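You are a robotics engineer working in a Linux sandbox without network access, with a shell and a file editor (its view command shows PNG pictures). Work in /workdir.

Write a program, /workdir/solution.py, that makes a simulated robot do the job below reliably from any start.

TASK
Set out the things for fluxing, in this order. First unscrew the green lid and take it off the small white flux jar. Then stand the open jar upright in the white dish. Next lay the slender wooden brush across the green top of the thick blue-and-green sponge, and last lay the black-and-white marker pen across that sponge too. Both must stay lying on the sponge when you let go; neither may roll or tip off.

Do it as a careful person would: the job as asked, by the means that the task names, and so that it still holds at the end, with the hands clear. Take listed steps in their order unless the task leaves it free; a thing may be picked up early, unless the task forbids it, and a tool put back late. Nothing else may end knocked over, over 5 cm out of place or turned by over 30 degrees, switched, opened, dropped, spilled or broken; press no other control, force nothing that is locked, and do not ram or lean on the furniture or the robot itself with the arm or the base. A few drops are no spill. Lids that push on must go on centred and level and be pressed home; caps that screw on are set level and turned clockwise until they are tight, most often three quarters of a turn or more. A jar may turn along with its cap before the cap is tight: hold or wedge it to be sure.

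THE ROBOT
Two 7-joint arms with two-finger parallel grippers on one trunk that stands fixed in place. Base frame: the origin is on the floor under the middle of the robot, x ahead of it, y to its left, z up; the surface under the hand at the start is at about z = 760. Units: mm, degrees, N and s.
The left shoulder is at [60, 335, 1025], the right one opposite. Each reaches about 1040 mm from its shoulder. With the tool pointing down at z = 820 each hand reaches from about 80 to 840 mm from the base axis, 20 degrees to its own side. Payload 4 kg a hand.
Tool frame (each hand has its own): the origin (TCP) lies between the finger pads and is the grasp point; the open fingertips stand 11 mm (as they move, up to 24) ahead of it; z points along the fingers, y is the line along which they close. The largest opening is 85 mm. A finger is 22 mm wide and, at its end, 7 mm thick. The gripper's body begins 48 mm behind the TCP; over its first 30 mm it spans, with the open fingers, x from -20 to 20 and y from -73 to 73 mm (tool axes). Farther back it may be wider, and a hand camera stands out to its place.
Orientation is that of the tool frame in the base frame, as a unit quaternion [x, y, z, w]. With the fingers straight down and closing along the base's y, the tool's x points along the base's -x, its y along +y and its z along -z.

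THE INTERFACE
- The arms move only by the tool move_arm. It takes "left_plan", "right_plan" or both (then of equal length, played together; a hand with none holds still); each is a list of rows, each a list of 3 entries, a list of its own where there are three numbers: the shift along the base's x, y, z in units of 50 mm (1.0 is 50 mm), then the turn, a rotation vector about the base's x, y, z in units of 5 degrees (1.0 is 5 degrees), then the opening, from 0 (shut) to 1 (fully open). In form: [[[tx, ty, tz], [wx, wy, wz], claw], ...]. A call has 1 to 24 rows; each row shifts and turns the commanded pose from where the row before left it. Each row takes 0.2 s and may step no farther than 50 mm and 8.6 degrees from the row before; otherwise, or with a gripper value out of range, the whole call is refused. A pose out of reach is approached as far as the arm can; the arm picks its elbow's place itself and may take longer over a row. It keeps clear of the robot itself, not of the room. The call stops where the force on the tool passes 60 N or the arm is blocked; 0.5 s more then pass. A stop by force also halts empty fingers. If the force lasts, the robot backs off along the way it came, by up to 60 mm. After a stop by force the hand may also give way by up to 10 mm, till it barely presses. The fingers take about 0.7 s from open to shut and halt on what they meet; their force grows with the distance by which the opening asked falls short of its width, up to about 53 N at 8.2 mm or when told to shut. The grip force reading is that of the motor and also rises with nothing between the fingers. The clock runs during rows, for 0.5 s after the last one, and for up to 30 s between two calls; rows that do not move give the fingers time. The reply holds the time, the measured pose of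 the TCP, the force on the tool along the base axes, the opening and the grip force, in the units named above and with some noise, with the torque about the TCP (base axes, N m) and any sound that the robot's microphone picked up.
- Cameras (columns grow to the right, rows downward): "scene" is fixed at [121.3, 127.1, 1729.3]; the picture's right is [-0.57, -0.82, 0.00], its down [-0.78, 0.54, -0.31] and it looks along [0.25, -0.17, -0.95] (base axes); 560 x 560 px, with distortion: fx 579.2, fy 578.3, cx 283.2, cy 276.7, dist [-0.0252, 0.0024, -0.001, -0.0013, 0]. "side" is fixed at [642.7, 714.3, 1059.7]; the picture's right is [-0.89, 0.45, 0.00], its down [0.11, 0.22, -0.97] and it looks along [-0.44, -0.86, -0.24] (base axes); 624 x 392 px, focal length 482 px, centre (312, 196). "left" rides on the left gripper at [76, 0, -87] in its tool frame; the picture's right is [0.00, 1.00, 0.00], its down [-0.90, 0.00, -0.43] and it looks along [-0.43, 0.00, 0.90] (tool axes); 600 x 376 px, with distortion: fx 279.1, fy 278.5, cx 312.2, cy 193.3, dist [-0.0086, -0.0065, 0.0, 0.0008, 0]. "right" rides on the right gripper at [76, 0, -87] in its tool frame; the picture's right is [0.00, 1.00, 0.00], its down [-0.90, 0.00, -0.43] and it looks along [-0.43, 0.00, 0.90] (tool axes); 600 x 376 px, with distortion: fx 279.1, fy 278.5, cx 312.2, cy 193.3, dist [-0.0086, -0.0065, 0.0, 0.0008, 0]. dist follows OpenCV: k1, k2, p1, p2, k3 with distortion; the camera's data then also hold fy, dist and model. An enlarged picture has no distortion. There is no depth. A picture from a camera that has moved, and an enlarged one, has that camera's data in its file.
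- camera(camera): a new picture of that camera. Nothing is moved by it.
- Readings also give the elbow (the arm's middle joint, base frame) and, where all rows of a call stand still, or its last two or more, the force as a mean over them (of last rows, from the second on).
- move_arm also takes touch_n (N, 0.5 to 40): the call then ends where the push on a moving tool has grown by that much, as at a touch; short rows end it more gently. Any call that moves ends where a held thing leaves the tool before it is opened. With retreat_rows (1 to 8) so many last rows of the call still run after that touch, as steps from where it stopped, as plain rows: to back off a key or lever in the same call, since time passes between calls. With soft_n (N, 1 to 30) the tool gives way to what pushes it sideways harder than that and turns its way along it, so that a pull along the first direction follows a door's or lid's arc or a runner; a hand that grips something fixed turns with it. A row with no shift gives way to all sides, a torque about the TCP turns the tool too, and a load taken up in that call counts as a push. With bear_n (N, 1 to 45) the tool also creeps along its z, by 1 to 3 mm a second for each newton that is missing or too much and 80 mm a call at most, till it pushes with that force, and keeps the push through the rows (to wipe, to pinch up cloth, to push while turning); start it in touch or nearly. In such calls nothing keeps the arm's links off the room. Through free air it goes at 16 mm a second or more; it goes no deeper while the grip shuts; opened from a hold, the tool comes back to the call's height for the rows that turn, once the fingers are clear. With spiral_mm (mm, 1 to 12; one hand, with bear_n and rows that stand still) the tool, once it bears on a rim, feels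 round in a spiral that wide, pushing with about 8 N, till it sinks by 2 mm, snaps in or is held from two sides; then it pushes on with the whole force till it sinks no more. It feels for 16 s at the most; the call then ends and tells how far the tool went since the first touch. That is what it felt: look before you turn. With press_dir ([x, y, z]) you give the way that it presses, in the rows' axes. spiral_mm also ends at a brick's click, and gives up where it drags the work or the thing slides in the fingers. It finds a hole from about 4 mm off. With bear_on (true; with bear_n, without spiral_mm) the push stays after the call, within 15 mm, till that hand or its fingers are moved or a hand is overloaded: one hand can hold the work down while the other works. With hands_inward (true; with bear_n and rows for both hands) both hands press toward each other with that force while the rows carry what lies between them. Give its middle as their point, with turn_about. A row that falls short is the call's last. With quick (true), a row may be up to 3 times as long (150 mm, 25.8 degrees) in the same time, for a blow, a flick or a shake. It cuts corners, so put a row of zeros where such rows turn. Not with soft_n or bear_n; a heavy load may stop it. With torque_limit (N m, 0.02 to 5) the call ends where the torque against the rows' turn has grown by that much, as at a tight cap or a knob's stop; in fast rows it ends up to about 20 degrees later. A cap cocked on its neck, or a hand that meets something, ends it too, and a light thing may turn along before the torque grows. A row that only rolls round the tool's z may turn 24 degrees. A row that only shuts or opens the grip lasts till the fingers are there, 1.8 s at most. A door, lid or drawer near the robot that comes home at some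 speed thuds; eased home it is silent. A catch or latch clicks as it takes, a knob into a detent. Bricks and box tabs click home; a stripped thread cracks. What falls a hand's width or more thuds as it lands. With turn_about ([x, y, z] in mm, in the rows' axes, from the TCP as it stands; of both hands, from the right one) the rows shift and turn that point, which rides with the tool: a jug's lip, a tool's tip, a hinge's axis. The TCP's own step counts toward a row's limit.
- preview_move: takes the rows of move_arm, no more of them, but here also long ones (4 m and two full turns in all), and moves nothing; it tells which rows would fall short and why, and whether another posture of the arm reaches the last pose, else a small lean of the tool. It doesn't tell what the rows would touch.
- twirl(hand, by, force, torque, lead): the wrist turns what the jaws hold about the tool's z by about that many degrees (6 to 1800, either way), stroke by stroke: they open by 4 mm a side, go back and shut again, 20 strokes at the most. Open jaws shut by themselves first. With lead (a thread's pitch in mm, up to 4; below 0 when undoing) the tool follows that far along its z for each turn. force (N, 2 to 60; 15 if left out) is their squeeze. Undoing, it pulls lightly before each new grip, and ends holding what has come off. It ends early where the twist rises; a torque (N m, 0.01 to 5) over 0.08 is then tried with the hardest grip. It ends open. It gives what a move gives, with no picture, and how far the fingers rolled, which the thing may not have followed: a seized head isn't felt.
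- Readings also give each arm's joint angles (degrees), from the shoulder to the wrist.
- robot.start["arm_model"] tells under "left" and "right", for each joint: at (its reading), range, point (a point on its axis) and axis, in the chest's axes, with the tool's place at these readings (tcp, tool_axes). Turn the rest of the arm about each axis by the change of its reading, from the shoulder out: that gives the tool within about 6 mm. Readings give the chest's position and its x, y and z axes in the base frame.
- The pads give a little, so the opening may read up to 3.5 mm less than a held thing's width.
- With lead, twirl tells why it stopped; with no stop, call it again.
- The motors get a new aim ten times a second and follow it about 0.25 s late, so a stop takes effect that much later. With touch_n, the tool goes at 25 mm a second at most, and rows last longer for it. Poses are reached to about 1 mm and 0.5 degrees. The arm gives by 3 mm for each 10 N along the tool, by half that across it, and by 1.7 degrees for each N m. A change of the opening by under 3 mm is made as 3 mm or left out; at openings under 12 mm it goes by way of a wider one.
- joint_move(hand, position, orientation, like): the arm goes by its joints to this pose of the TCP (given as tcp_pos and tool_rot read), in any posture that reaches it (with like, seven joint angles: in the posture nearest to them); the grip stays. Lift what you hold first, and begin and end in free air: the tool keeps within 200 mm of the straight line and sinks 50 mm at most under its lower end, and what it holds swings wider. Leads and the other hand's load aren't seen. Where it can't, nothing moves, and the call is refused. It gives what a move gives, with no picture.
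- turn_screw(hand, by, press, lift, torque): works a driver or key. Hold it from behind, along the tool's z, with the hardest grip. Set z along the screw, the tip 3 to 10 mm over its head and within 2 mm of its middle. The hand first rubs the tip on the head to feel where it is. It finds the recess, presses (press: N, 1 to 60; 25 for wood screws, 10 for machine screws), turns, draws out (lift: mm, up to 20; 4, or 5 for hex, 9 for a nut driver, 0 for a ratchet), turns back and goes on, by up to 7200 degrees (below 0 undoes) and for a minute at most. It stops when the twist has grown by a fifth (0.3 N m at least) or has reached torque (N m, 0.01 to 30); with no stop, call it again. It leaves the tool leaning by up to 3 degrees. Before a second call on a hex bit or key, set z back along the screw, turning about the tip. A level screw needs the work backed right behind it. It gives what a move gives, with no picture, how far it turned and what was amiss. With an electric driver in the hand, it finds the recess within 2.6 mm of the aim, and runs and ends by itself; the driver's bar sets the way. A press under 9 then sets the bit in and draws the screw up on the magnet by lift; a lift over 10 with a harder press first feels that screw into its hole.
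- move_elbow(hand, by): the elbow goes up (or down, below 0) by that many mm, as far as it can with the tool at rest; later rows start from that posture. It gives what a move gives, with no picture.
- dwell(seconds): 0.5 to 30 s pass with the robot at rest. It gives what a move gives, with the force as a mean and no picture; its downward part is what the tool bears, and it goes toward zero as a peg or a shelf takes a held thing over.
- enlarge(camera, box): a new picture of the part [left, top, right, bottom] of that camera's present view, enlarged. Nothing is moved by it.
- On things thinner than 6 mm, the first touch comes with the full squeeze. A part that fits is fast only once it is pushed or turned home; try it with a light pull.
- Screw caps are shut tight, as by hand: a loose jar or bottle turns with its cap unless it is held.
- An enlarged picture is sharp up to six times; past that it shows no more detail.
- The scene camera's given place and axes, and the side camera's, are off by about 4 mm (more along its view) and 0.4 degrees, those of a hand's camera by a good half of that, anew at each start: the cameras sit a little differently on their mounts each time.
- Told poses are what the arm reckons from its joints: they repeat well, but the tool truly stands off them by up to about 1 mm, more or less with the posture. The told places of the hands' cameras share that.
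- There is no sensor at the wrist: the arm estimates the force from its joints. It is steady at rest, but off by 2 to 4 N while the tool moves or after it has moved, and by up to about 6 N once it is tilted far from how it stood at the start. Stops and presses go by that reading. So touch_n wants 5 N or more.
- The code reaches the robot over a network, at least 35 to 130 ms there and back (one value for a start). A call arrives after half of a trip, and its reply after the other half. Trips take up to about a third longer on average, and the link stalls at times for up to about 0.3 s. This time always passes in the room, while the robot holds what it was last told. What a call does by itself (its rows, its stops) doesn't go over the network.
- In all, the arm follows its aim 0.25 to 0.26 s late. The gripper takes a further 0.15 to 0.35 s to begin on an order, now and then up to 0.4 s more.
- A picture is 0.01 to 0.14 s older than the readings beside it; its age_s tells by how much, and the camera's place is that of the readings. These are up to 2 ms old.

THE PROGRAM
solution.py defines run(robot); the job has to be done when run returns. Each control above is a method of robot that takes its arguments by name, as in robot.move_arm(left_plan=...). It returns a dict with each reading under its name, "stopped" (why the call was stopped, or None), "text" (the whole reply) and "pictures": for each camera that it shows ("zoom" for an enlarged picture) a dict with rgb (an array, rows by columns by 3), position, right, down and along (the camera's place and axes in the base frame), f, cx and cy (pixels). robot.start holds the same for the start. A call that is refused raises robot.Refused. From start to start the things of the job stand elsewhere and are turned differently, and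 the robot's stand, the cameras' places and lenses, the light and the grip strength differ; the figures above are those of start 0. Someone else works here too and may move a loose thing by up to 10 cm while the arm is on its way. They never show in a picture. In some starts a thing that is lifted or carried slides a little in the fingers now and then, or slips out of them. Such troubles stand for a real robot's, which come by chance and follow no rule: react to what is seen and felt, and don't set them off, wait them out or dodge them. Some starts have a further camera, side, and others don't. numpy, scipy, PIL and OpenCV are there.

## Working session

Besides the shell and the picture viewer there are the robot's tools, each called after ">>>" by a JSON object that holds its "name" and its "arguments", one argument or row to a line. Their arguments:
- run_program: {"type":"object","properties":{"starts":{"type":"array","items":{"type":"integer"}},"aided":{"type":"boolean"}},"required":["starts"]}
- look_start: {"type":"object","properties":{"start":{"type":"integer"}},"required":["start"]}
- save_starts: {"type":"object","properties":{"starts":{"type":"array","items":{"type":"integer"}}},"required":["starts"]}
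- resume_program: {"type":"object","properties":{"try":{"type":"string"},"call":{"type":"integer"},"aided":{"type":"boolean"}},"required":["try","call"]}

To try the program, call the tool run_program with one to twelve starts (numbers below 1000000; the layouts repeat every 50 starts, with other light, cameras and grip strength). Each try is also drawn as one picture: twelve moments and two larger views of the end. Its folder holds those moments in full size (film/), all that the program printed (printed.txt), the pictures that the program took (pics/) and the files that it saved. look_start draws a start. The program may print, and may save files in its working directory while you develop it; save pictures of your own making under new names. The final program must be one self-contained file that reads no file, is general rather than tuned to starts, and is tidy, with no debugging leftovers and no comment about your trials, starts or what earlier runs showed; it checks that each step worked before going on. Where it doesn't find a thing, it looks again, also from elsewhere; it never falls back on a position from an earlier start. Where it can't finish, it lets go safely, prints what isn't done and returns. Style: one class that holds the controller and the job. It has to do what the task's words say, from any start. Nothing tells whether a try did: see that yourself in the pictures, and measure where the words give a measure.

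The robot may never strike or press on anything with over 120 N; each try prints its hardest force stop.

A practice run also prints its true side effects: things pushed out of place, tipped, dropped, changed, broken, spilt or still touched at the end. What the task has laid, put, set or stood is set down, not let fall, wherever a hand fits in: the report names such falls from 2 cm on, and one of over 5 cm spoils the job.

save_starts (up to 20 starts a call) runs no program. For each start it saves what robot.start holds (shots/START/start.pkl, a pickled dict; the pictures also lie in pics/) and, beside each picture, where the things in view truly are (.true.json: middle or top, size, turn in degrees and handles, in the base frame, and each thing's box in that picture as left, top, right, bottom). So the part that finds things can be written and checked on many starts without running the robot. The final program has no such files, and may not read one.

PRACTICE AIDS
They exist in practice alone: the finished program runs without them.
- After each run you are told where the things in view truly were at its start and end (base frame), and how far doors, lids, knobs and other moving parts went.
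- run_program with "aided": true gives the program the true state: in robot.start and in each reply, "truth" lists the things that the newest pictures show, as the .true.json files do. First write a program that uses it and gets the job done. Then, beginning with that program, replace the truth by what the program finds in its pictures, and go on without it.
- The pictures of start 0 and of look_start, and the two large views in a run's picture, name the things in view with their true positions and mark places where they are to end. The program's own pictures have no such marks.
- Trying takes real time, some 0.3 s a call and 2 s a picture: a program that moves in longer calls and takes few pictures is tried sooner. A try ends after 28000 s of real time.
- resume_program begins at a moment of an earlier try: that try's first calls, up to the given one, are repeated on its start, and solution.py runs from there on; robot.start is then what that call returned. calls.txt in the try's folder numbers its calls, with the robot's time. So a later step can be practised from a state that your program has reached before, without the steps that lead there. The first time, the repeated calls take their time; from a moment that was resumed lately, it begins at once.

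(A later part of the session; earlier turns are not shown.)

```bash
cd /workdir/dev; python3 ev.py 017_start3 017_start5 017_start7 | cut -c1-200; python3 ev.py 017_start6 | cut -c1-220
```

```text
== 017_start3

  14 brush[459,-50,766]90/90 sponge[327,-240,776] marker[323,-96,769]-81/0 Gb z0 t0; grip@23 z788 w6.7; 0; DROP brush 69 moving; 
  35 brush[352,-214,789]46/19 Gb z25 t15; grip@56 z816 w12.0; -12; DROP brush 34 moving; 
  69 brush[358,-223,789]22/17 sponge[330,-243,776] Gb z24 t14; grip@81 z816 w12.0; -12; DROP brush 49 still; 
  95 brush[367,-218,787]15/14 Gb z26 t15; grip@107 z817 w12.0; -12; DROP brush 26 still; 
  121 brush[359,-242,790]12/17 Gb z24 t15; grip@133 z816 w12.0; -12; laid@142 z818; 
  150 brush[336,-263,790]11/0 sponge[332,-243,777] Gm z0 t0; grip@159 z787 w16.8; 5; DROP marker 69 still; 
  172 marker[289,-143,770]-124/72 Gm z0 t0; grip@181 z787 w16.8; 5; DROP marker 85 moving; 
  194 marker[302,-162,770]-146/72 Gm z0 t0; grip@203 z787 w16.8; 5; DROP marker 37 still; 
  217 marker[312,-179,769]-165/18 Gm z0 t0; grip@228 z787 w16.8; 65; !the marker has to be moved clear before ; aside@234; 
  242 marker[298,-86,769]-165/18 Gm z0 t0; grip@251 z787 w16.8; 5; DROP marker 51 still; 
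  264 marker[323,-180,769]-165/18 Gm z0 t0; grip@273 z786 w16.8; 53; !the marker has to be moved clear before ; aside@279; 
  287 marker[310,-85,769]-164/18 Gm z0 t0; grip@296 z787 w16.8; 5; laid@305 z818
  END jar[350,150,781]90/0 brush[336,-263,790]11/0 sponge[332,-243,777] marker[336,-222,800]-169/30
== 017_start5

  14 brush[509,0,766]90/90 sponge[434,-344,776] marker[334,161,769]-81/0 Gb z0 t0; grip@23 z787 w6.9; 0; DROP brush 79 still; 
  36 brush[444,-274,766]27/86 Gb z0 t0; grip@45 z788 w6.9; 0; DROP brush 32 still; 
  59 brush[437,-328,798]25/90 sponge[443,-346,776] Gb z28 t-0; grip@69 z816 w6.9; 0; DROP brush 74 moving; 
  82 brush[420,-285,766]31/90 sponge[447,-351,776] Gb z0 t0; grip@91 z788 w6.9; 12; DROP brush 27 still; 
  105 brush[443,-340,798]42/89 sponge[453,-350,776] Gb z28 t0; grip@115 z816 w6.9; 0; laid@124 z820; 
  132 brush[460,-360,798]57/90 sponge[451,-347,777] Gm z0 t0; grip@141 z788 w20.1; -7; DROP marker 85 moving; 
  153 marker[424,-253,769]-114/18 Gm z0 t0; grip@162 z787 w16.8; 5; DROP marker 37 still; 
  176 marker[413,-284,768]-133/54 Gm z0 t0; grip@185 z786 w16.5; 29; !the marker has to be moved clear before ; aside@191; 
  199 marker[395,-170,768]-133/54 Gm z0 t0; grip@208 z786 w16.5; 5; DROP marker 88 moving; 
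  220 marker[422,-259,768]-128/54 Gm z0 t0; grip@229 z787 w16.5; 5; DROP marker 25 still; 
  243 marker[413,-279,769]-137/144 Gm z0 t0; grip@252 z793 w15.8; 17; laid@261 z829; 
  272 brush[443,-335,790]51/0 sponge[455,-345,776] marker[444,-331,808]-119/139 Gm z36 t1; grip@282 z824 w16.8; 5; !the marker has to be moved out of the br; aside@288; 
  296 brush[442,-335,790]51/0 marker[423,-203,769]-119/144 Gb z25 t1; grip@306 z813 w11.9; 48; !the brush has to be moved clear before i; aside@313; 
  321 brush[525,-229,765]52/6 Gb z0 t0; !the brush does not stay in place; 
  347  Gb z0 t0; !the brush does not stay in place; 
  373  Gb z0 t0; !the brush does not stay in place; 
  399  Gb z0 t0; !the brush does not stay in place; 
  425  Gb z0 t0; !the brush does not stay in place; 
  451  Gb z0 t0; !the brush does not stay in place; 
  477  Gb z0 t0; !the brush does not stay in place; 
  503  Gb z0 t0; !the brush does not stay in place; 
  529  Gb z0 t0; grip@542 z786 w11.9; 0; laid@551 z816; 
  559 brush[471,-359,790]61/0 Gm z0 t0; grip@568 z787 w16.5; 5; laid@577 z818
  END jar[400,200,781]90/0 brush[471,-359,790]61/0 sponge[455,-345,776] marker[446,-331,801]-118/143
== 017_start7

  14 brush[559,0,766]90/90 sponge[467,-143,776] marker[565,-219,769]74/0 Gb z0 t0; !the brush is no longer where it was; 
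  30 brush[624,-72,766]90/90 Gb z0 t0; grip@39 z787 w6.8; 0; DROP brush 38 still; 
  52 brush[501,-97,785]-4/32 Gb z25 t10; grip@64 z816 w0.0; !the right hand missed the brush; 
  73 brush[498,-89,765]-15/6 sponge[468,-149,776] Gb z9 t-7; grip@83 z800 w0.0; !the right hand missed the brush; 
  92 brush[498,-88,765]-14/6 Gb z9 t-7; grip@102 z799 w0.0; !the right hand missed the brush; 
  111 sponge[468,-151,776] Gb z9 t-7; grip@121 z798 w0.0; !the right hand missed the brush; 
  130 sponge[469,-152,776] Gb z10 t-7; grip@140 z798 w0.0; !the right hand missed the brush; 
  149 sponge[471,-153,776] Gb z9 t-7; grip@159 z798 w0.0; !the right hand missed the brush; 
  168 sponge[476,-154,776] Gb z9 t7; grip@178 z799 w0.0; !the right hand missed the brush; 
  187 brush[497,-93,765]-17/6 Gb z10 t-7; grip@197 z802 w0.0; !the right hand missed the brush; 
  206  Gb z9 t-7; grip@216 z802 w0.0; !the right hand missed the brush; 
  225 brush[497,-94,765]-16/6 Gb z9 t-7; grip@235 z802 w0.0; !the right hand missed the brush; 
  244  Gb z9 t-7; grip@254 z802 w0.0; !the right hand missed the brush; 
  263  Gb z8 t-7; grip@273 z799 w12.1; 48; !the brush has to be moved clear before i; aside@280; 
  288 brush[513,-1,765]-16/6 Gb z10 t6; grip@298 z797 w12.1; 0; DROP brush 45 moving; 
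  310 brush[487,-72,765]-17/6 Gb z8 t7; grip@320 z796 w12.1; 0; DROP brush 79 moving; 
  333 brush[485,-55,765]-15/6 Gb z10 t-7; grip@343 z798 w0.0; !the right hand missed the brush; 
  352  Gb z10 t7; grip@362 z799 w0.0; !the right hand missed the brush; 
  371  Gb z9 t7; grip@381 z799 w0.0; !the right hand missed the brush; 
  390  Gb z9 t7; grip@400 z799 w0.0; !the right hand missed the brush; 
  409  Gb z8 t7; grip@419 z796 w12.1; 0; DROP brush 62 moving; 
  432 brush[472,-95,765]-17/6 Gb z8 t6; grip@443 z791 w12.1; -48; !the brush has to be moved clear before i; aside@449; 
  457 brush[501,-4,765]-15/6 Gb z10 t7; grip@467 z797 w0.0; !the right hand missed the brush; 
  476 brush[505,5,766]-9/90 Gb z0 t0; grip@485 z788 w6.8; 0; laid@494 z820
  END jar[450,200,781]90/0 brush[470,-140,798]-15/90 sponge[476,-154,776] marker[565,-219,769]74/0
== 017_start6

  14 brush[559,50,766]90/90 sponge[396,-198,776] marker[421,-20,769]-9/0 Gb z0 t0; grip@23 z788 w6.7; 0; DROP brush 61 moving; 
  35 brush[403,-155,786]114/14 Gb z29 t17; grip@47 z816 w11.8; 0; DROP brush 45 still; 
  61 brush[385,-165,788]-152/47 Gb z22 t-18; !the brush does not stay in place; 
  88  Gb z22 t-20; !the brush does not stay in place; 
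  115  Gb z22 t-18; !the brush does not stay in place; 
  142  Gb z22 t-19; !the brush does not stay in place; 
  169  Gb z22 t-19; !the brush does not stay in place; 
  196  Gb z22 t-19; !the brush does not stay in place; 
  223  Gb z22 t-19; !the brush does not stay in place; 
  250  Gb z22 t-19; !the brush does not stay in place; 
  277  Gb z22 t-20; !the brush does not stay in place; 
  304  Gb z21 t-18; !the brush is no longer where it was; !the brush is not to be seen; !the brush is not to be seen; !the brush is not to be seen; !the brush is not to be seen; !the brush is not to be seen; !the brush i
  END jar[450,250,781]90/0 brush[-14,-191,52]-29/90 sponge[396,-198,776] marker[421,-20,769]-9/0
```

```bash
cd /workdir/dev; ls; cat p0_head.py; cat mk.sh mke.sh
```

```text
R.pkl
base.py
data.py
dbg.py
dbg_run.py
e1.py
e2.py
e3.py
e4.py
e5.py
e6.py
e7.py
e8.py
ev.py
lg.sh
mk.sh
mke.sh
mont.py
old1
p0_head.py
p1_control.py
p2_vision.py
p3_job.py
sm.py
t1.py
t2.py
t3.py
t4.py
t5.py
t6.py
t7.py
t8.py
t9.py
tab2.py
viz.py
"""Open the flux jar, stand it in the dish, and lay the brush and the marker across the sponge.

Lengths are in mm and angles in degrees, in the robot's base frame. A hand's orientation is
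given as a heading (the side on which its camera rides) and a pitch (90 points straight down).
A thing's pose is [x, y, z, yaw, tilt], where z is the level that it rests on.
"""
from types import SimpleNamespace

import cv2
import numpy as np
from scipy.ndimage import map_coordinates
from scipy.optimize import minimize
from scipy.spatial.transform import Rotation

BENCH = 760.0
SIDE = {"left": 1.0, "right": -1.0}
UP = np.array([0.0, 0.0, 1.0])
PARKED_JOINTS = [-25.0, -8.0, 0.0, 119.0, -14.0, 48.0, 33.0]

# The part by which each thing is recognised: its colour, the colour of the ground in a ring around it,
# the least score to believe, and its shape. That is a stack of rounded rectangles (height, half length,
# half width, corner radius), centred `at` along the thing or turned into the pose `lean`.
THINGS = {
    "shut jar": dict(colour="green", ground="bench", ring=(3, 10), least=0.75, at=0.0,
                     stack=[(29, 23.5, 23.5, 23.5), (46, 23.5, 23.5, 23.5)]),
    "open jar": dict(colour="flux", ground="white", ring=(0.5, 2.7), least=0.38, at=0.0, stack=[(43, 18, 18, 18)]),
    "tipped jar": dict(colour="pale", ground="bench", ring=(3, 10), least=0.75, at=0.0, lean=(-8.7, 0, 29.7, 180, 104),
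                       stack=[(0, 25, 25, 25), (4, 28, 28, 28), (14, 28, 28, 28), (43, 21, 21, 21)]),
    "dish": dict(colour="white", ground="bench", ring=(3, 10), least=0.38, at=0.0,
                 stack=[(1, 71, 48.5, 7), (20, 75, 52.5, 8)]),
    "sponge": dict(colour="green", ground="bench", ring=(3, 10), least=0.38, at=0.0,
                   stack=[(23, 47, 31.3, 6), (32, 47, 31.3, 6)]),
    "brush": dict(colour="wood", ground="either", ring=(3, 10), least=0.38, at=0.0,
                  stack=[(1, 75, 3.2, 1), (12, 75, 3.2, 1)]),
    "marker": dict(colour="white", ground="either", ring=(3, 10), least=0.38, at=-20.5,
                   stack=[(3, 39, 5.8, 1), (9, 39, 8.3, 1), (15, 39, 5.8, 1)]),
}
JAR_BODY = [(0, 28, 28, 28), (29, 28, 28, 28)]
# Each thing's support, the height of that, the thing's middle, and how far off centre that may lie.
GOALS = {
    "open jar": dict(support="dish", height=4.0, middle=0.0, bounds=(42.0, 21.0)),
    "brush": dict(support="sponge", height=32.0, middle=8.0, bounds=(38.0, 22.0)),
    "marker": dict(support="sponge", height=32.0, middle=8.0, bounds=(38.0, 22.0)),
}
# Each stick's width in the fingers (least, usual, most), and the place along it to grip.
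STICKS = {
    "brush": dict(widths=(3.0, 7.0, 15.0), grip=8.0),
    "marker": dict(widths=(12.0, 17.0, 22.0), grip=3.0),
}
# The low-lying outline of the hand that holds the jar: distance back from the jar, and half width.
HOLDER_OUTLINE = np.array([(0, 42), (20, 52), (40, 60), (65, 64), (65, 20), (85, 30), (105, 20), (125, 20), (145, 20)])
LID_PIVOT = 21.3
ROOMY = np.array([380.0, 330.0])
CARRY = 64.0
VANTAGES = [(420.0, 180.0), (420.0, -150.0), (620.0, 100.0), (620.0, -300.0), (450.0, -450.0), (500.0, 400.0)]
ROUNDS = 20
CELL = 2.5
GRID = np.stack(np.meshgrid(np.arange(130.0, 850.0, CELL), np.arange(-720.0, 620.0, CELL), indexing="ij"), -1)


class FluxingJob:
    """Controller, vision and job."""

cd /workdir; cat dev/p0_head.py dev/p1_control.py dev/p2_vision.py dev/p3_job.py dev/dbg.py dev/dbg_run.py > solution.py; python3 -c "import ast;ast.parse(open('solution.py').read())"
cd /workdir; (cat dev/p0_head.py dev/p1_control.py dev/p2_vision.py dev/p3_job.py dev/dbg.py dev/dbg_run.py; echo; echo "$2"; cat dev/$1.py) > solution.py; python3 -c "import ast;ast.parse(open('solution.py').read())"
```

```bash
cd /workdir/dev; cat p1_control.py
```

```text
    def __init__(self, robot):
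        self.robot = robot
        self.now = robot.start
        self.hands = {}
        for hand in SIDE:
            winding = SIDE[hand] * self.now[hand + "_joint angles"][6]
            self.hands[hand] = SimpleNamespace(heading=-winding, claw=1.0, load=None)
            self.adopt(hand)
        self.views, self.seen, self.doubts = [], {}, {name: [] for name in THINGS}
        self.mat = self.clutter = self.overview = None
        self.lid_turned = False

    # ------------------------------------------------------------------ controller

    @staticmethod
    def unit(heading):
        return np.array([np.cos(np.radians(heading)), np.sin(np.radians(heading)), 0.0])

    @staticmethod
    def wrap(angle, period=360.0):
        return (angle + period / 2) % period - period / 2

    @staticmethod
    def facing(heading, pitch):
        return Rotation.from_euler("ZYZ", [heading, 90.0 + pitch, 180.0], degrees=True)

    def tcp(self, hand):
        return np.array(self.now[hand + "_tcp_pos"], float)

    def turn(self, hand):
        return Rotation.from_quat(self.now[hand + "_tool_rot"])

    def width(self, hand):
        return self.now[hand + "_grip_width"]

    def adopt(self, hand):
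        """Takes the measured pose of a hand as its commanded one."""
        state = self.hands[hand]
        state.position, state.turn = self.tcp(hand), self.turn(hand)
        x, y, z = state.turn.as_matrix().T
        state.heading += self.wrap(np.degrees(np.arctan2(y[0], -y[1])) - state.heading)
        state.pitch = np.degrees(np.arctan2(-z[2], x[2]))

    def plan(self, hand, position, heading, pitch, step, pivot=0.0):
        """Rows that take the point `pivot` mm ahead of the TCP straight to a position."""
        state = self.hands[hand]
        start = state.position + state.turn.apply([0.0, 0.0, pivot])
        lean = (state.turn * self.facing(state.heading, state.pitch).inv()).as_rotvec(degrees=True)
        swing = np.hypot(heading - state.heading, pitch - state.pitch) + np.linalg.norm(lean)
        count = int(np.ceil(max(np.linalg.norm(position - start) / step, swing / 7.0, 1.0)))
        rows, last_position, last_turn = [], state.position, state.turn
        for part in np.arange(1, count + 1) / count:
            turn = Rotation.from_rotvec((1 - part) * lean, degrees=True) * self.facing(
                state.heading + part * (heading - state.heading), state.pitch + part * (pitch - state.pitch))
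            place = start + part * (position - start) - turn.apply([0.0, 0.0, pivot])
            rows.append([((place - last_position) / 50).tolist(),
                         ((turn * last_turn.inv()).as_rotvec(degrees=True) / 5).tolist(), state.claw])
            last_position, last_turn = place, turn
        return rows

    def move(self, hand, position, heading=None, pitch=None, step=40.0, pivot=0.0, **options):
        """Moves a hand in a straight line; False if something stopped it."""
        state = self.hands[hand]
        heading = state.heading if heading is None else heading
        pitch = state.pitch if pitch is None else pitch
        rows = self.plan(hand, position, heading, pitch, step, pivot)
        for first in range(0, len(rows), 24):
            self.now = self.robot.move_arm(**{hand + "_plan": rows[first:first + 24]}, **options)
            if "left the tool" in (self.now["stopped"] or "") or (state.load and self.width(hand) < 2.0):
                self.adopt(hand)
                raise RuntimeError(f"something slipped out of the {hand} hand")
            if self.now["stopped"]:
                self.adopt(hand)
                return False
        state.heading, state.pitch, state.turn = heading, pitch, self.facing(heading, pitch)
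        state.position = position - state.turn.apply([0.0, 0.0, pivot])
        return True

    def reach(self, hand, position, heading=None, pitch=None, step=40.0):
        """Moves a hand through free air and makes sure that it arrives."""
        state = self.hands[hand]
        heading = state.heading if heading is None else heading
        pitch = state.pitch if pitch is None else pitch
        for _ in range(3):
            if not self.move(hand, position, heading, pitch, step):
                raise RuntimeError(f"the {hand} hand was stopped: {self.now['stopped']}")
            twist = np.degrees((self.turn(hand) * state.turn.inv()).magnitude())
            if np.linalg.norm(self.tcp(hand) - position) < 2.5 and twist < 1.5:
                return
            self.adopt(hand)
        raise RuntimeError(f"the {hand} hand cannot reach {np.round(position)}")

    def feel(self, hand, position, step=3.0, force=6.0):
        """Moves slowly and stops at a touch; True if the hand got all the way."""
        return self.move(hand, position, step=step, touch_n=force)

    def grip(self, hand, opening):
        state = self.hands[hand]
        state.claw = min(opening / 85.0, 1.0)
        self.now = self.robot.move_arm(**{hand + "_plan": [[[0, 0, 0], [0, 0, 0], state.claw]]})

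    def rise(self, hand, height):
        state = self.hands[hand]
        if state.position[2] < height:
            self.move(hand, np.array([*state.position[:2], height]), step=20.0)

    def park(self, hand):
        """Lifts a hand to its own side, into the posture from which all its moves begin."""
        state, place = self.hands[hand], np.array([400.0, SIDE[hand] * 430.0, 1050.0])
        if np.linalg.norm(self.tcp(hand) - place) < 5.0 and abs(state.heading) < 5.0:
            return
        self.rise(hand, BENCH + 160.0)
        try:
            self.now = self.robot.joint_move(hand=hand, position=place.tolist(), like=PARKED_JOINTS,
                                             orientation=self.facing(0.0, 65.0).as_quat().tolist())
            state.heading = 0.0
            self.adopt(hand)
        except self.robot.Refused:
            self.reach(hand, place, 0.0, 65.0)
```

```bash
cd /workdir/dev; cat p2_vision.py
```

```text
    # ------------------------------------------------------------------ vision

    @staticmethod
    def read_colours(picture):
        """Turns a picture into maps (0 to 1) of the colours that matter, judged against the bench mat."""
        image = cv2.GaussianBlur(picture["rgb"].astype(np.float32), (0, 0), 0.7) + 1.0
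        r, g, b = np.moveaxis(image, 2, 0)
        mat = (g > 1.5 * r) & (g < 1.35 * b) & (b < 1.2 * g) & (g > 30)
        level = np.median(g[mat]) if mat.sum() > 500 else np.median(g)
        if mat.sum() > 500:
            b = b * np.median(g[mat] / b[mat]) / 1.105

        def ramp(value, low, high):
            return np.clip((value - low) / (high - low), 0.0, 1.0)

        cool, yellow = (g - r) / (g + 0.1 * level), (g - b) / (g + 0.1 * level)
        green = ramp(yellow - 0.2 * cool, 0.02, 0.13) * ramp(cool, 0.06, 0.16)
        bench = ramp(cool, 0.15, 0.32) * ramp(yellow, -0.15, -0.03) * (1.0 - green)
        white = ramp(np.minimum(r, b) / level, 0.85, 1.6) * ramp(cool, 0.28, 0.16)
        maps = dict(
            green=green, bench=bench, either=green + bench, white=white,
            pale=ramp(np.maximum(r, g) / level, 0.45, 0.8) * ramp(cool, 0.32, 0.15) * (1.0 - green),
            flux=ramp(cool, 0.0, -0.12) * (1.0 - white),
            wood=ramp((r - b) / level, -0.05, 0.6) * ramp(yellow, 0.12, 0.26),
            black=ramp(cool, 0.32, 0.15) * ramp(np.maximum(r, g) / level, 1.1, 0.6))
        return SimpleNamespace(picture=picture, maps=maps, sums={k: m.cumsum(1, float) for k, m in maps.items()})

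    @staticmethod
    def project(view, points):
        """Pixels of points in the base frame."""
        p = view.picture
        rays = points - p["position"]
        depth = np.maximum(rays @ p["along"], 1.0)
        x, y = np.clip(rays @ p["right"] / depth, -1.5, 1.5), np.clip(rays @ p["down"] / depth, -1.5, 1.5)
        k1, k2, p1, p2, k3 = p.get("dist", np.zeros(5))
        r2 = x * x + y * y
        scale = 1.0 + r2 * (k1 + r2 * (k2 + r2 * k3))
        x, y = (x * scale + 2 * p1 * x * y + p2 * (r2 + 2 * x * x),
                y * scale + 2 * p2 * x * y + p1 * (r2 + 2 * y * y))
        return np.stack([p["cx"] - 0.5 + p["f"] * x, p["cy"] - 0.5 + p.get("fy", p["f"]) * y], -1)

    def plan_view(self, view, colour, height):
        """A colour map as it falls on GRID in a level plane."""
        pixels = self.project(view, np.dstack([GRID, np.full(GRID.shape[:2], height)]))
        return cv2.remap(view.maps[colour].astype(np.float32), pixels.astype(np.float32), None, cv2.INTER_LINEAR)

    @staticmethod
    def solid(stack, at=0.0, aside=0.0, grow=0.0):
        """Corner points of a stack of rounded rectangles, in the thing's own axes."""
        angles = np.radians(np.arange(7.5, 360.0, 15.0))
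        ring = np.column_stack([np.cos(angles), np.sin(angles)])
        return np.vstack([np.column_stack([np.sign(ring) * [length - radius, width - radius] + [at, aside]
                                           + ring * (radius + grow), np.full(len(ring), height)])
                          for height, length, width, radius in stack])

    @staticmethod
    def placed(points, pose):
        """Points of a thing in the base frame."""
        yaw, tilt = np.radians(pose[3:5])
        along = np.array([np.cos(yaw) * np.cos(tilt), np.sin(yaw) * np.cos(tilt), np.sin(tilt)])
        across = np.array([-np.sin(yaw), np.cos(yaw), 0.0])
        up = np.array([-np.cos(yaw) * np.sin(tilt), -np.sin(yaw) * np.sin(tilt), np.cos(tilt)])
        return pose[:3] + points @ np.array([along, across, up])

    def shape(self, name, grow=0.0):
        thing = THINGS[name]
        points = self.solid(thing["stack"], thing["at"], grow=grow)
        return self.placed(points, np.array(thing["lean"])) if "lean" in thing else points

    def tally(self, view, points, pose, *colours):
        """Area of a solid's silhouette and the amount of each colour in it, summed along its outline."""
        pixels = self.project(view, self.placed(points, pose))
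        hull = pixels[cv2.convexHull(pixels.astype(np.float32), returnPoints=False)[:, 0]]
        edges = np.roll(hull, -1, 0) - hull
        pieces = np.ceil(np.linalg.norm(edges, axis=1) / 1.5 + 1e-9).astype(int)
        steps = np.repeat(edges / pieces[:, None], pieces, 0)
        u, v = (hull[0] + steps.cumsum(0) - steps / 2).T
        rise = steps[:, 1] * np.sign(u @ steps[:, 1])
        seen = rise * ((v > -0.5) & (v < view.picture["rgb"].shape[0] - 0.5))
        return np.array([max(u @ rise, 1e-6)] + [
            map_coordinates(view.sums[c], [v, u - 0.5], order=1, mode="nearest") @ seen for c in colours])

    def share(self, view, points, pose, colour):
        area, amount = self.tally(view, points, pose, colour)
        return amount / area

    def fit(self, view, name, guess):
        """Shifts and turns a thing's silhouette from a guess onto its colour."""
        thing, points = THINGS[name], self.shape(name)
        moves = np.eye(5)[[0, 1] if name in ("shut jar", "open jar") else [0, 1, 3]]

        def misfit(shift):
            area, own, ground = self.tally(view, points, guess + shift @ moves, thing["colour"], thing["ground"])
            return 0.3 * area + 0.7 * ground - 1.3 * own

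        shift = np.zeros(len(moves))
        for reach in (4.0, 1.0):
            simplex = np.vstack([shift, shift + reach * np.eye(len(moves))])
            shift = minimize(misfit, shift, method="Nelder-Mead",
                             options=dict(initial_simplex=simplex, xatol=0.1, fatol=np.inf, maxfev=150)).x
        return self.judge(view, name, guess + shift @ moves)

    def judge(self, view, name, pose):
        """How well a thing shows at a pose: its colour should fill its outline and end there."""
        thing = THINGS[name]
        inner, edge, outer = (self.tally(view, self.shape(name, grow), pose, thing["colour"], thing["ground"])
                              for grow in (0.0, *thing["ring"]))
        cover, bare = inner[1:] / inner[0]
        spill, clear = (outer - edge)[1:] / max(outer[0] - edge[0], 1e-6)
        return SimpleNamespace(pose=pose, score=cover - spill - 0.5 * bare, bare=bare, clear=clear)

    def has_body(self, view, pose):
        """Whether the jar's body shows beneath something that looks like its lid."""
        lid = THINGS["shut jar"]["stack"]
        area, ground = (self.tally(view, self.solid(lid + JAR_BODY), pose, "either")
                        - self.tally(view, self.solid(lid), pose, "either"))
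        return ground < 0.7 * area

    def dark_end_first(self, view, name, pose):
        """Turns the pose of the marker or brush so that its yaw points to the cap or the bristles."""
        middle = self.placed(np.array([THINGS[name]["at"], 0.0, 0.0]), pose)
        other = np.array([*(2 * middle - pose[:3]), pose[3] + 180.0, -pose[4]])
        if name == "marker":
            patches = [(1.0, 46, 0, 6), (-0.5, 46, 19, 5), (-0.5, 46, -19, 5)]
        else:
            patches = [(1.0, 55, 9, 5), (1.0, 55, -9, 5), (-1.0, 55, 25, 5), (-1.0, 55, -25, 5)]

        def darkness(candidate):
            return sum(weight * self.share(view, self.solid([(9, 16, half, 1)], at, aside), candidate, "black")
                       for weight, at, aside, half in patches)

        return max((pose, other), key=darkness)

    def search(self, view, name, level=BENCH):
        """The likeliest places of a thing anywhere in a view, the best first."""
        thing = THINGS[name]
        height, length, width, radius = max(thing["stack"], key=lambda layer: (layer[2], layer[0]))
        plan = self.plan_view(view, thing["colour"], level + height)
        span = np.arange(-36, 37) * CELL
        offsets = np.stack(np.meshgrid(span, span, indexing="ij"), -1)
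        yaws = [0.0] if length == width else np.arange(0.0, 180.0, 6.0)
        responses = []
        for yaw in yaws:
            local = np.abs(np.dstack([offsets @ self.unit(yaw)[:2], offsets @ self.unit(yaw + 90)[:2]]))
            corner = local - [length - radius, width - radius]
            outside = np.linalg.norm(np.maximum(corner, 0), axis=2) - radius
            body, ring = outside < 1.5, (outside > 6) & (outside < 14)
            kernel = (body / body.sum() - ring / ring.sum()).astype(np.float32)
            responses.append(cv2.filter2D(plan, -1, kernel, borderType=cv2.BORDER_CONSTANT))
        response, turn = np.max(responses, 0), np.argmax(responses, 0)
        found = []
        while len(found) < 4 and response.max() > 0.2:
            cell = np.unravel_index(response.argmax(), response.shape)
            yaw = yaws[turn[cell]]
            guess = np.array([*(GRID[cell] - thing["at"] * self.unit(yaw)[:2]), level, yaw, 0.0])
            found.append(self.identify(view, name, guess))
            response[np.linalg.norm(GRID - GRID[cell], axis=2) < 45] = 0
        return sorted(found, key=lambda sight: -sight.score)

    def identify(self, view, name, guess):
        """Fits a thing near a guess and finds which way round it lies."""
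        turns = np.arange(0.0, 360.0, 45.0) if name == "tipped jar" else [0.0]
        sight = max((self.fit(view, name, guess + [0, 0, 0, turn, 0]) for turn in turns), key=lambda fit: fit.score)
        if name in STICKS:
            sight.pose = self.dark_end_first(view, name, sight.pose)
        return sight
```

```bash
cd /workdir/dev; cat p3_job.py
```

```text
    # ------------------------------------------------------------------ finding things

    def look(self, camera):
        return self.read_colours(self.robot.camera(camera=camera)["pictures"][camera])

    def survey(self):
        """Parks both hands, looks over the bench and maps where it is bare."""
        for hand in SIDE:
            self.park(hand)
        self.views, self.seen = [self.look(camera) for camera in ("scene", "left", "right")], {}
        self.overview = self.views[0]
        bare = (self.plan_view(self.overview, "bench", BENCH) > 0.5).astype(np.uint8)
        count, patches, sizes, _ = cv2.connectedComponentsWithStats(cv2.erode(bare, np.ones((3, 3), np.uint8)))
        if count < 2:
            raise RuntimeError("the bench is not to be seen")
        largest = 1 + sizes[1:, cv2.CC_STAT_AREA].argmax()
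        outline = cv2.convexHull(cv2.findNonZero((patches == largest).astype(np.uint8)))
        self.mat = cv2.fillConvexPoly(np.zeros_like(bare), outline, 1)
        self.clutter = cv2.morphologyEx(self.mat & (1 - bare), cv2.MORPH_OPEN, np.ones((2, 2), np.uint8))

    def peer(self, point):
        """Adds a view from the nearer hand, held above a point."""
        hand = "left" if point[1] > 50.0 else "right"
        self.move(hand, np.array([point[0], point[1], BENCH + 180.0]), 0.0, 90.0)
        self.views.append(self.look(hand))
        self.park(hand)

    def best(self, views, name):
        """The pose of the most convincing sight of a thing in some views, or None.

        A sight counts for less where a closer look has already failed to show the thing.
        """
        def merit(sight):
            doubts = sum(np.linalg.norm((sight.pose - pose)[:2]) < 25.0 for pose in self.doubts[name])
            return sight.score * sight.clear * 0.6 ** doubts

        least = THINGS[name]["least"]
        sights = [sight for view in views for sight in self.search(view, name)
                  if sight.score > least and merit(sight) > 0.6 * least
                  and (name != "shut jar" or self.has_body(view, sight.pose))]
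        return max(sights, key=merit).pose if sights else None

    def find(self, *names):
        """Searches for a thing in any of its guises, from elsewhere too if need be; returns the guise seen."""
        for vantage in [None] + VANTAGES:
            if vantage:
                self.peer(vantage)
            for name in names:
                pose = self.best(self.views[-1:] if vantage else self.views, name)
                if pose is not None:
                    self.seen[name] = pose
                    return name
        for name in names:
            self.doubts[name].clear()
        raise RuntimeError(f"the {names[0]} is not to be seen")

    def where(self, name):
        if name not in self.seen:
            self.find(name)
        return self.seen[name]

    def spot(self, view, name):
        """Finds a thing again in a new view, first where it was; returns how far off it was."""
        before = self.seen.pop(name)
        sight = self.fit(view, name, before)
        there = sight.score > 0.8 * THINGS[name]["least"] and sight.bare < 0.15
        pose = sight.pose if there else self.best([view], name)
        if pose is None:
            self.doubts[name].append(before)
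            raise RuntimeError(f"the {name} is no longer where it was")
        self.seen[name] = pose
        return np.linalg.norm((pose - before)[:2]) + abs(self.wrap(pose[3] - before[3], 180.0))

    def local(self, point, pose):
        """A point along and across a thing."""
        return (point[:3] - pose[:3]) @ np.array([self.unit(pose[3]), self.unit(pose[3] + 90.0)]).T

    def resting(self, name):
        """Where on its support a thing lies, as the newest view that shows it there has it, or None."""
        goal = GOALS[name]
        for view in reversed(self.views):
            support = self.fit(view, goal["support"], self.where(goal["support"]))
            if support.score < 0.3:
                continue
            for sight in self.search(view, name, BENCH + goal["height"]):
                place = self.local(self.placed(np.array([goal["middle"], 0.0, 0.0]), sight.pose), support.pose)
                askew = abs(self.wrap(sight.pose[3] - support.pose[3] - 90.0, 180.0)) if name in STICKS else 0.0
                if sight.score > 0.4 and all(abs(place) < goal["bounds"]) and askew < 13.0:
                    self.seen[name] = sight.pose
                    return place
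        return None

    def in_place(self, name):
        """Whether a thing is on its support; takes a closer look before saying that it is not."""
        if self.resting(name) is not None:
            return True
        self.peer(self.where(GOALS[name]["support"]))
        return self.resting(name) is not None

    def bare_spot(self, near, radius, allowed=True):
        """A spot on the bench with a radius of room around it, as near to a point as may be."""
        room = cv2.distanceTransform(self.mat & (1 - self.clutter), cv2.DIST_L2, 5) * CELL
        cost = np.linalg.norm(GRID - near[:2], axis=2) + 8.0 * np.maximum(radius - room, 0.0)
        cell = np.unravel_index(np.where(allowed, cost, np.inf).argmin(), cost.shape)
        return np.array([*GRID[cell], BENCH])

    # ------------------------------------------------------------------ picking up and setting down

    def handy(self, hand, pose, heading):
        """Of the two headings that grip alike, the nearer one, unless it leaves the wrist little play."""
        outward = np.degrees(np.arctan2(pose[1] - SIDE[hand] * 335.0, pose[0] - 60.0))
        nearer = heading + 180.0 * np.round((self.hands[hand].heading - heading) / 180.0)
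        return nearer if abs(nearer - outward) < 100.0 else outward + self.wrap(heading - outward, 180.0)

    def close_in(self, hand, name, stance, lifts, tolerance=3.0):
        """Brings a hand down over its stance at a thing in stages, looking again at each of them.

        `stance` gives the hand's position, heading and pitch for a pose of the thing.
        """
        stage = 0
        for _ in range(len(lifts) + 6):
            position, heading, pitch = stance(self.where(name))
            if stage == 0:
                self.rise(hand, position[2] + lifts[0] - 1.0)
            self.reach(hand, position + lifts[stage] * UP, heading, pitch, step=20.0 if stage else 35.0)
            view = self.look(hand)
            shift = self.spot(view, name)
            if stage == 0:
                self.overview = view
            if shift > 20.0:
                stage = 0
            elif stage < len(lifts) - 1:
                stage += 1
            elif shift < tolerance:
                position, heading, pitch = stance(self.seen[name])
                self.reach(hand, position + lifts[stage] * UP, heading, pitch)
                return position
        raise RuntimeError(f"the {name} does not stay in place")

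    def pick(self, hand, name, stance, lifts, widths):
        """Grips a thing from above, and notes as the load how high the TCP is over its underside."""
        self.grip(hand, widths[1] + 22.0)
        self.lower(hand, self.close_in(hand, name, stance, lifts))
        self.grip(hand, 0.0)
        if not widths[0] < self.width(hand) < widths[2]:
            raise RuntimeError(f"the {hand} hand missed the {name}")
        self.hands[hand].load = (self.seen[name][:3] - self.tcp(hand)) @ self.turn(hand).apply(UP)

    def lower(self, hand, position):
        """Goes down by feel; a touch well short of the aim is tested once more."""
        if not self.feel(hand, position) and self.tcp(hand)[2] > position[2] + 8.0:
            self.feel(hand, position)

    def release(self, hand):
        self.grip(hand, max(self.width(hand) + 12.0, 15.0))
        self.hands[hand].load = None

    def deliver(self, hand, support, stance, lift):
        """Carries the load over its support and sets it down there."""
        self.lower(hand, self.close_in(hand, support, stance, (lift,), 4.0))
        if self.spot(self.look(hand), support) > 15.0:
            raise RuntimeError(f"the {support} has moved")
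        self.release(hand)

    def put_down(self, hand, spot, heading=None, pitch=None):
        """Carries the load over its neighbours to a spot on the bench and sets it down there."""
        position = spot + self.hands[hand].load * UP
        self.rise(hand, position[2] + CARRY - 1.0)
        self.reach(hand, position + CARRY * UP, heading, pitch, step=25.0)
        self.move(hand, position + 20.0 * UP, step=15.0)
        self.lower(hand, position - 4.0 * UP)
        self.release(hand)

    def let_go(self):
        """Sets down what a hand still carries, and opens the fingers that are shut."""
        for hand in ("right", "left"):
            state = self.hands[hand]
            if state.load:
                self.grip(hand, 0.0)
                if self.width(hand) > 2.0:
                    self.put_down(hand, self.bare_spot(self.tcp(hand), 90.0))
            if state.claw == 0.0:
                self.release(hand)

    # ------------------------------------------------------------------ the jar

    def pick_jar(self, name):
        """Takes the jar by its neck; after a failed look, with the camera on its other side."""
        heading = -180.0 * (len(self.doubts[name]) % 2)
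        self.pick("left", name, lambda jar: (jar[:3] + 54.0 * UP, heading, 90.0), (80.0, 18.0), (37.0, 44.0, 58.0))

    def right_jar(self):
        """Takes the jar that lies on its side, turns its mouth up and stands it on the bench."""
        def stance(jar):
            heading = self.wrap(jar[3] + 40.0) - 40.0
            return jar[:3] + 27.5 * UP - self.facing(heading, 113.0).apply(10.0 * UP), heading, 113.0

        self.pick("left", "tipped jar", stance, (85.0, 50.0), (48.0, 56.0, 59.0))
        self.hands["left"].load = 23.0
        self.put_down("left", self.bare_spot(ROOMY, 110.0), -85.0, 23.0)

    def holder_stance(self, jar, heading):
        return jar[:3] - 11.0 * self.unit(heading) + 19.0 * UP, heading, 23.0

    def holder_heading(self):
        """The heading from which the left hand has room to lie low and hold the jar, or None."""
        jar = self.where("shut jar")
        clutter = GRID[self.clutter > 0] - self.fit(self.views[0], "shut jar", jar).pose[:2]
        clutter = clutter[np.linalg.norm(clutter, axis=1) > 46.0]
        outline = np.vstack([HOLDER_OUTLINE, HOLDER_OUTLINE * [1, -1]])

        def room(heading):
            points = outline @ np.array([-self.unit(heading)[:2], self.unit(heading + 90.0)[:2]])
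            return np.linalg.norm(points[:, None] - clutter, axis=2).min(initial=10.0)

        headings = [heading for heading in np.arange(-150.0, -44.0, 5.0) if room(heading) > 2.5]
        for heading in sorted(headings, key=lambda heading: 0.05 * abs(heading + 85.0) - room(heading)):
            position, _, pitch = self.holder_stance(jar, heading)
            rows = self.plan("left", position + 65.0 * UP, heading, pitch, 40.0) + [[[0, 0, -0.65], [0, 0, 0], 1.0]] * 2
            if "every row is in reach" in self.robot.preview_move(left_plan=rows[:24])["text"]:
                return heading
        return None

    def hold_jar(self, heading):
        """Clamps the jar's body in the left hand; returns where the jar then stands."""
        planned = self.where("shut jar")
        self.grip("left", 67.0)
        position = self.close_in("left", "shut jar", lambda jar: self.holder_stance(jar, heading), (65.0, 48.0))
        if np.linalg.norm((self.seen["shut jar"] - planned)[:2]) > 25.0:
            raise RuntimeError("the jar has moved")
        if not self.feel("left", position, step=4.0, force=8.0) and self.tcp("left")[2] > position[2] + 2.0:
            raise RuntimeError("the left hand met something on its way down to the jar")
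        if self.spot(self.look("left"), "shut jar") > 6.0:
            raise RuntimeError("the jar has moved")
        self.grip("left", 0.0)
        if not 51.0 < self.width("left") < 59.0:
            raise RuntimeError("the left hand missed the jar")
        self.spot(self.look("left"), "shut jar")
        jar, across = self.seen["shut jar"][:3], self.unit(heading + 90.0)
        return jar + across * (across @ (self.tcp("left") - jar))

    def unscrew(self, jar, facing):
        """Turns the lid anticlockwise, stroke by stroke, until it comes up under a light pull."""
        def twist(height, turn, **options):
            return self.move("right", jar + height * UP, facing + turn, pivot=LID_PIVOT, **options)

        twist(52.0, -32.0)
        if not twist(38.0, -32.0, step=3.0, touch_n=8.0):
            raise RuntimeError("the right hand met something on its way down to the lid")
        for stroke in range(10):
            height = 38.0 + min(0.7 * stroke, 2.8)
            if stroke:
                self.grip("right", 54.0)
                twist(height, -32.0)
            self.grip("right", 0.0)
            if not 43.0 < self.width("right") < 50.0:
                raise RuntimeError("the right hand missed the lid")
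            if not twist(height + 0.7, 32.0):
                raise RuntimeError("the lid is stuck")
            if stroke >= 4:
                before = self.tcp("right")[2]
                twist(height + 5.7, 32.0, step=1.5)
                if self.tcp("right")[2] - before > 3.5 and twist(height + 17.0, 32.0, step=2.0, touch_n=8.0):
                    self.hands["right"].load = 25.0
                    return
                twist(height + 0.7, 32.0, step=3.0)
        raise RuntimeError("the lid does not come off")

    def open_jar(self):
        """Holds the jar with the left hand, unscrews the lid with the right and lays it on the bench."""
        if self.lid_turned and self.is_open():
            return
        heading = self.holder_heading()
        if heading is None:
            self.pick_jar("shut jar")
            self.put_down("left", self.bare_spot(ROOMY, 110.0))
            raise RuntimeError("there was no room to hold the jar")
        jar, ahead = self.hold_jar(heading), self.unit(heading)
        self.grip("right", 54.0)
        self.reach("right", jar + 160.0 * UP + 60.0 * ahead, heading + 180.0, 67.0)
        self.move("right", jar + 60.0 * UP, pivot=LID_PIVOT)
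        self.spot(self.look("right"), "shut jar")
        jar += 0.5 * ahead * (ahead @ (self.seen["shut jar"][:3] - jar))
        self.lid_turned = True
        self.unscrew(jar, heading + 180.0)
        self.put_down("right", self.bare_spot(jar + 105.0 * ahead, 60.0, (GRID - jar[:2]) @ ahead[:2] > 85.0))
        self.release("left")

    def is_open(self):
        return self.find("open jar", "tipped jar", "shut jar") != "shut jar"

    def stand_jar(self):
        if "tipped jar" in self.seen:
            self.right_jar()
            raise RuntimeError("the jar had tipped over")
        self.resting("open jar")
        self.pick_jar("open jar")
        state = self.hands["left"]
        self.deliver("left", "dish", lambda dish: (dish[:3] + state.load * UP, state.heading, 90.0), 30.0)

    # ------------------------------------------------------------------ the brush and the marker

    def gauge(self, name):
        """Finds the height and slope of a stick, which may lean on something, by a look from either side."""
        axis = np.mean([layer[0] for layer in THINGS[name]["stack"]])
        heading, sights = self.handy("right", self.where(name), self.where(name)[3]), []
        for side in (-55.0, 55.0):
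            self.reach("right", self.seen[name][:3] + side * self.unit(heading + 90.0) + 130.0 * UP, heading, 90.0)
            view = self.look("right")
            self.spot(view, name)
            line = self.placed(np.array([[-40.0, 0.0, axis], [40.0, 0.0, axis]]), self.seen[name])
            sights.append((view.picture["position"], line - view.picture["position"]))
        (other_eye, other_rays), (eye, rays) = sights
        normal = np.cross(*other_rays)
        tail, head = eye + rays * (normal @ (other_eye - eye) / (rays @ normal))[:, None]
        middle, (x, y, z) = (tail + head) / 2 - axis * UP, head - tail
        tilt = np.degrees(np.arctan2(z, np.hypot(x, y)))
        if not -15.0 < middle[2] - BENCH < 60.0 or abs(tilt) > 45.0:
            raise RuntimeError(f"the {name} does not stay in place")
        if middle[2] - BENCH > 7.0:
            self.seen[name] = np.array([*(middle - 2.0 * UP), np.degrees(np.arctan2(y, x)), tilt])

    def grip_place(self, name, pose):
        """The place along a stick, near its middle, where both fingers find room beside it."""
        stick = STICKS[name]

        def merit(at):
            ground = "either" if self.placed(np.array([at, 0.0, 0.0]), pose)[2] > BENCH + 27.0 else "bench"
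            pads = [self.solid([(0, 13, 7, 1)], at, side * (stick["widths"][1] / 2 + 15.0)) for side in (-1, 1)]
            room = min(self.share(self.overview, pad, pose, ground) for pad in pads)
            return min(room, 0.85) - 0.004 * abs(at - stick["grip"])

        return max(stick["grip"] + np.arange(-60.0, 49.0, 12.0), key=merit)

    def pick_stick(self, name):
        """Lifts a stick and holds it level; returns how far ahead of its middle the fingers are."""
        def stance(pose):
            heading = self.handy("right", pose, pose[3])
            position = self.placed(np.array([self.grip_place(name, pose), 0.0, 27.0]), pose)
            return position, heading, 90.0 - pose[4] * np.cos(np.radians(heading - pose[3]))

        self.gauge(name)
        self.pick("right", name, stance, (100.0, 32.0), STICKS[name]["widths"])
        state, pose = self.hands["right"], self.seen[name]
        self.reach("right", np.array([*state.position[:2], BENCH + CARRY + state.load]), pitch=90.0, step=20.0)
        return (self.grip_place(name, pose) - GOALS[name]["middle"]) * np.cos(np.radians(state.heading - pose[3]))

    def lay(self, name, lane):
        """Lays a stick across the sponge, `lane` mm along from the sponge's middle."""
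        sponge, ahead = self.where("sponge"), self.pick_stick(name)
        if abs(ahead) > 20.0:
            raise RuntimeError(f"the {name} has to be moved clear before it can be held by its middle")

        def stance(pose):
            heading = self.handy("right", pose, pose[3] + 90.0)
            along = self.unit(sponge[3] + self.wrap(pose[3] - sponge[3], 180.0))
            height = GOALS[name]["height"] + self.hands["right"].load - 1.0
            return pose[:3] + lane * along + ahead * self.unit(heading) + height * UP, heading, 90.0

        self.deliver("right", "sponge", stance, CARRY - GOALS[name]["height"])

    def lay_brush(self):
        """Lays the brush on the bare sponge, on the half that the marker will not have to cross."""
        sponge, marker = self.where("sponge"), self.where("marker")
        body = self.placed(np.outer(np.linspace(-60.0, 60.0, 9), [1.0, 0.0, 0.0]), marker)
        if any(all(abs(self.local(point, sponge)) < [55.0, 40.0]) for point in body):
            self.pick_stick("marker")
            raise RuntimeError("the marker has to be moved out of the brush's way")
        self.lay("brush", np.copysign(20.0, -self.local(marker, sponge)[0]))

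    def lay_marker(self):
        taken = self.resting("brush")[0]
        self.lay("marker", taken / 2 - np.copysign(26.0, taken))

    # ------------------------------------------------------------------ the job

    def run(self):
        """Works through the steps in order; each round goes back to the first one that does not hold."""
        steps = [
            ("take the lid off the jar", self.open_jar, self.is_open),
            ("stand the jar in the dish", self.stand_jar, lambda: self.in_place("open jar")),
            ("lay the brush on the sponge", self.lay_brush, lambda: self.in_place("brush")),
            ("lay the marker on the sponge", self.lay_marker, lambda: self.in_place("marker")),
        ]
        done = 0
        for rounds_left in range(ROUNDS, -1, -1):
            try:
                self.let_go()
                self.survey()
                done = next((index for index in range(done) if not steps[index][2]()), done)
                if done == len(steps):
                    print("All done.")
                    return
                if rounds_left:
                    steps[done][1]()
                    done += 1
            except (RuntimeError, self.robot.Refused) as trouble:
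                print("Setback:", trouble)
        print("Not done or not confirmed:", "; ".join(title for title, _, _ in steps[min(done, len(steps) - 1):]))
```

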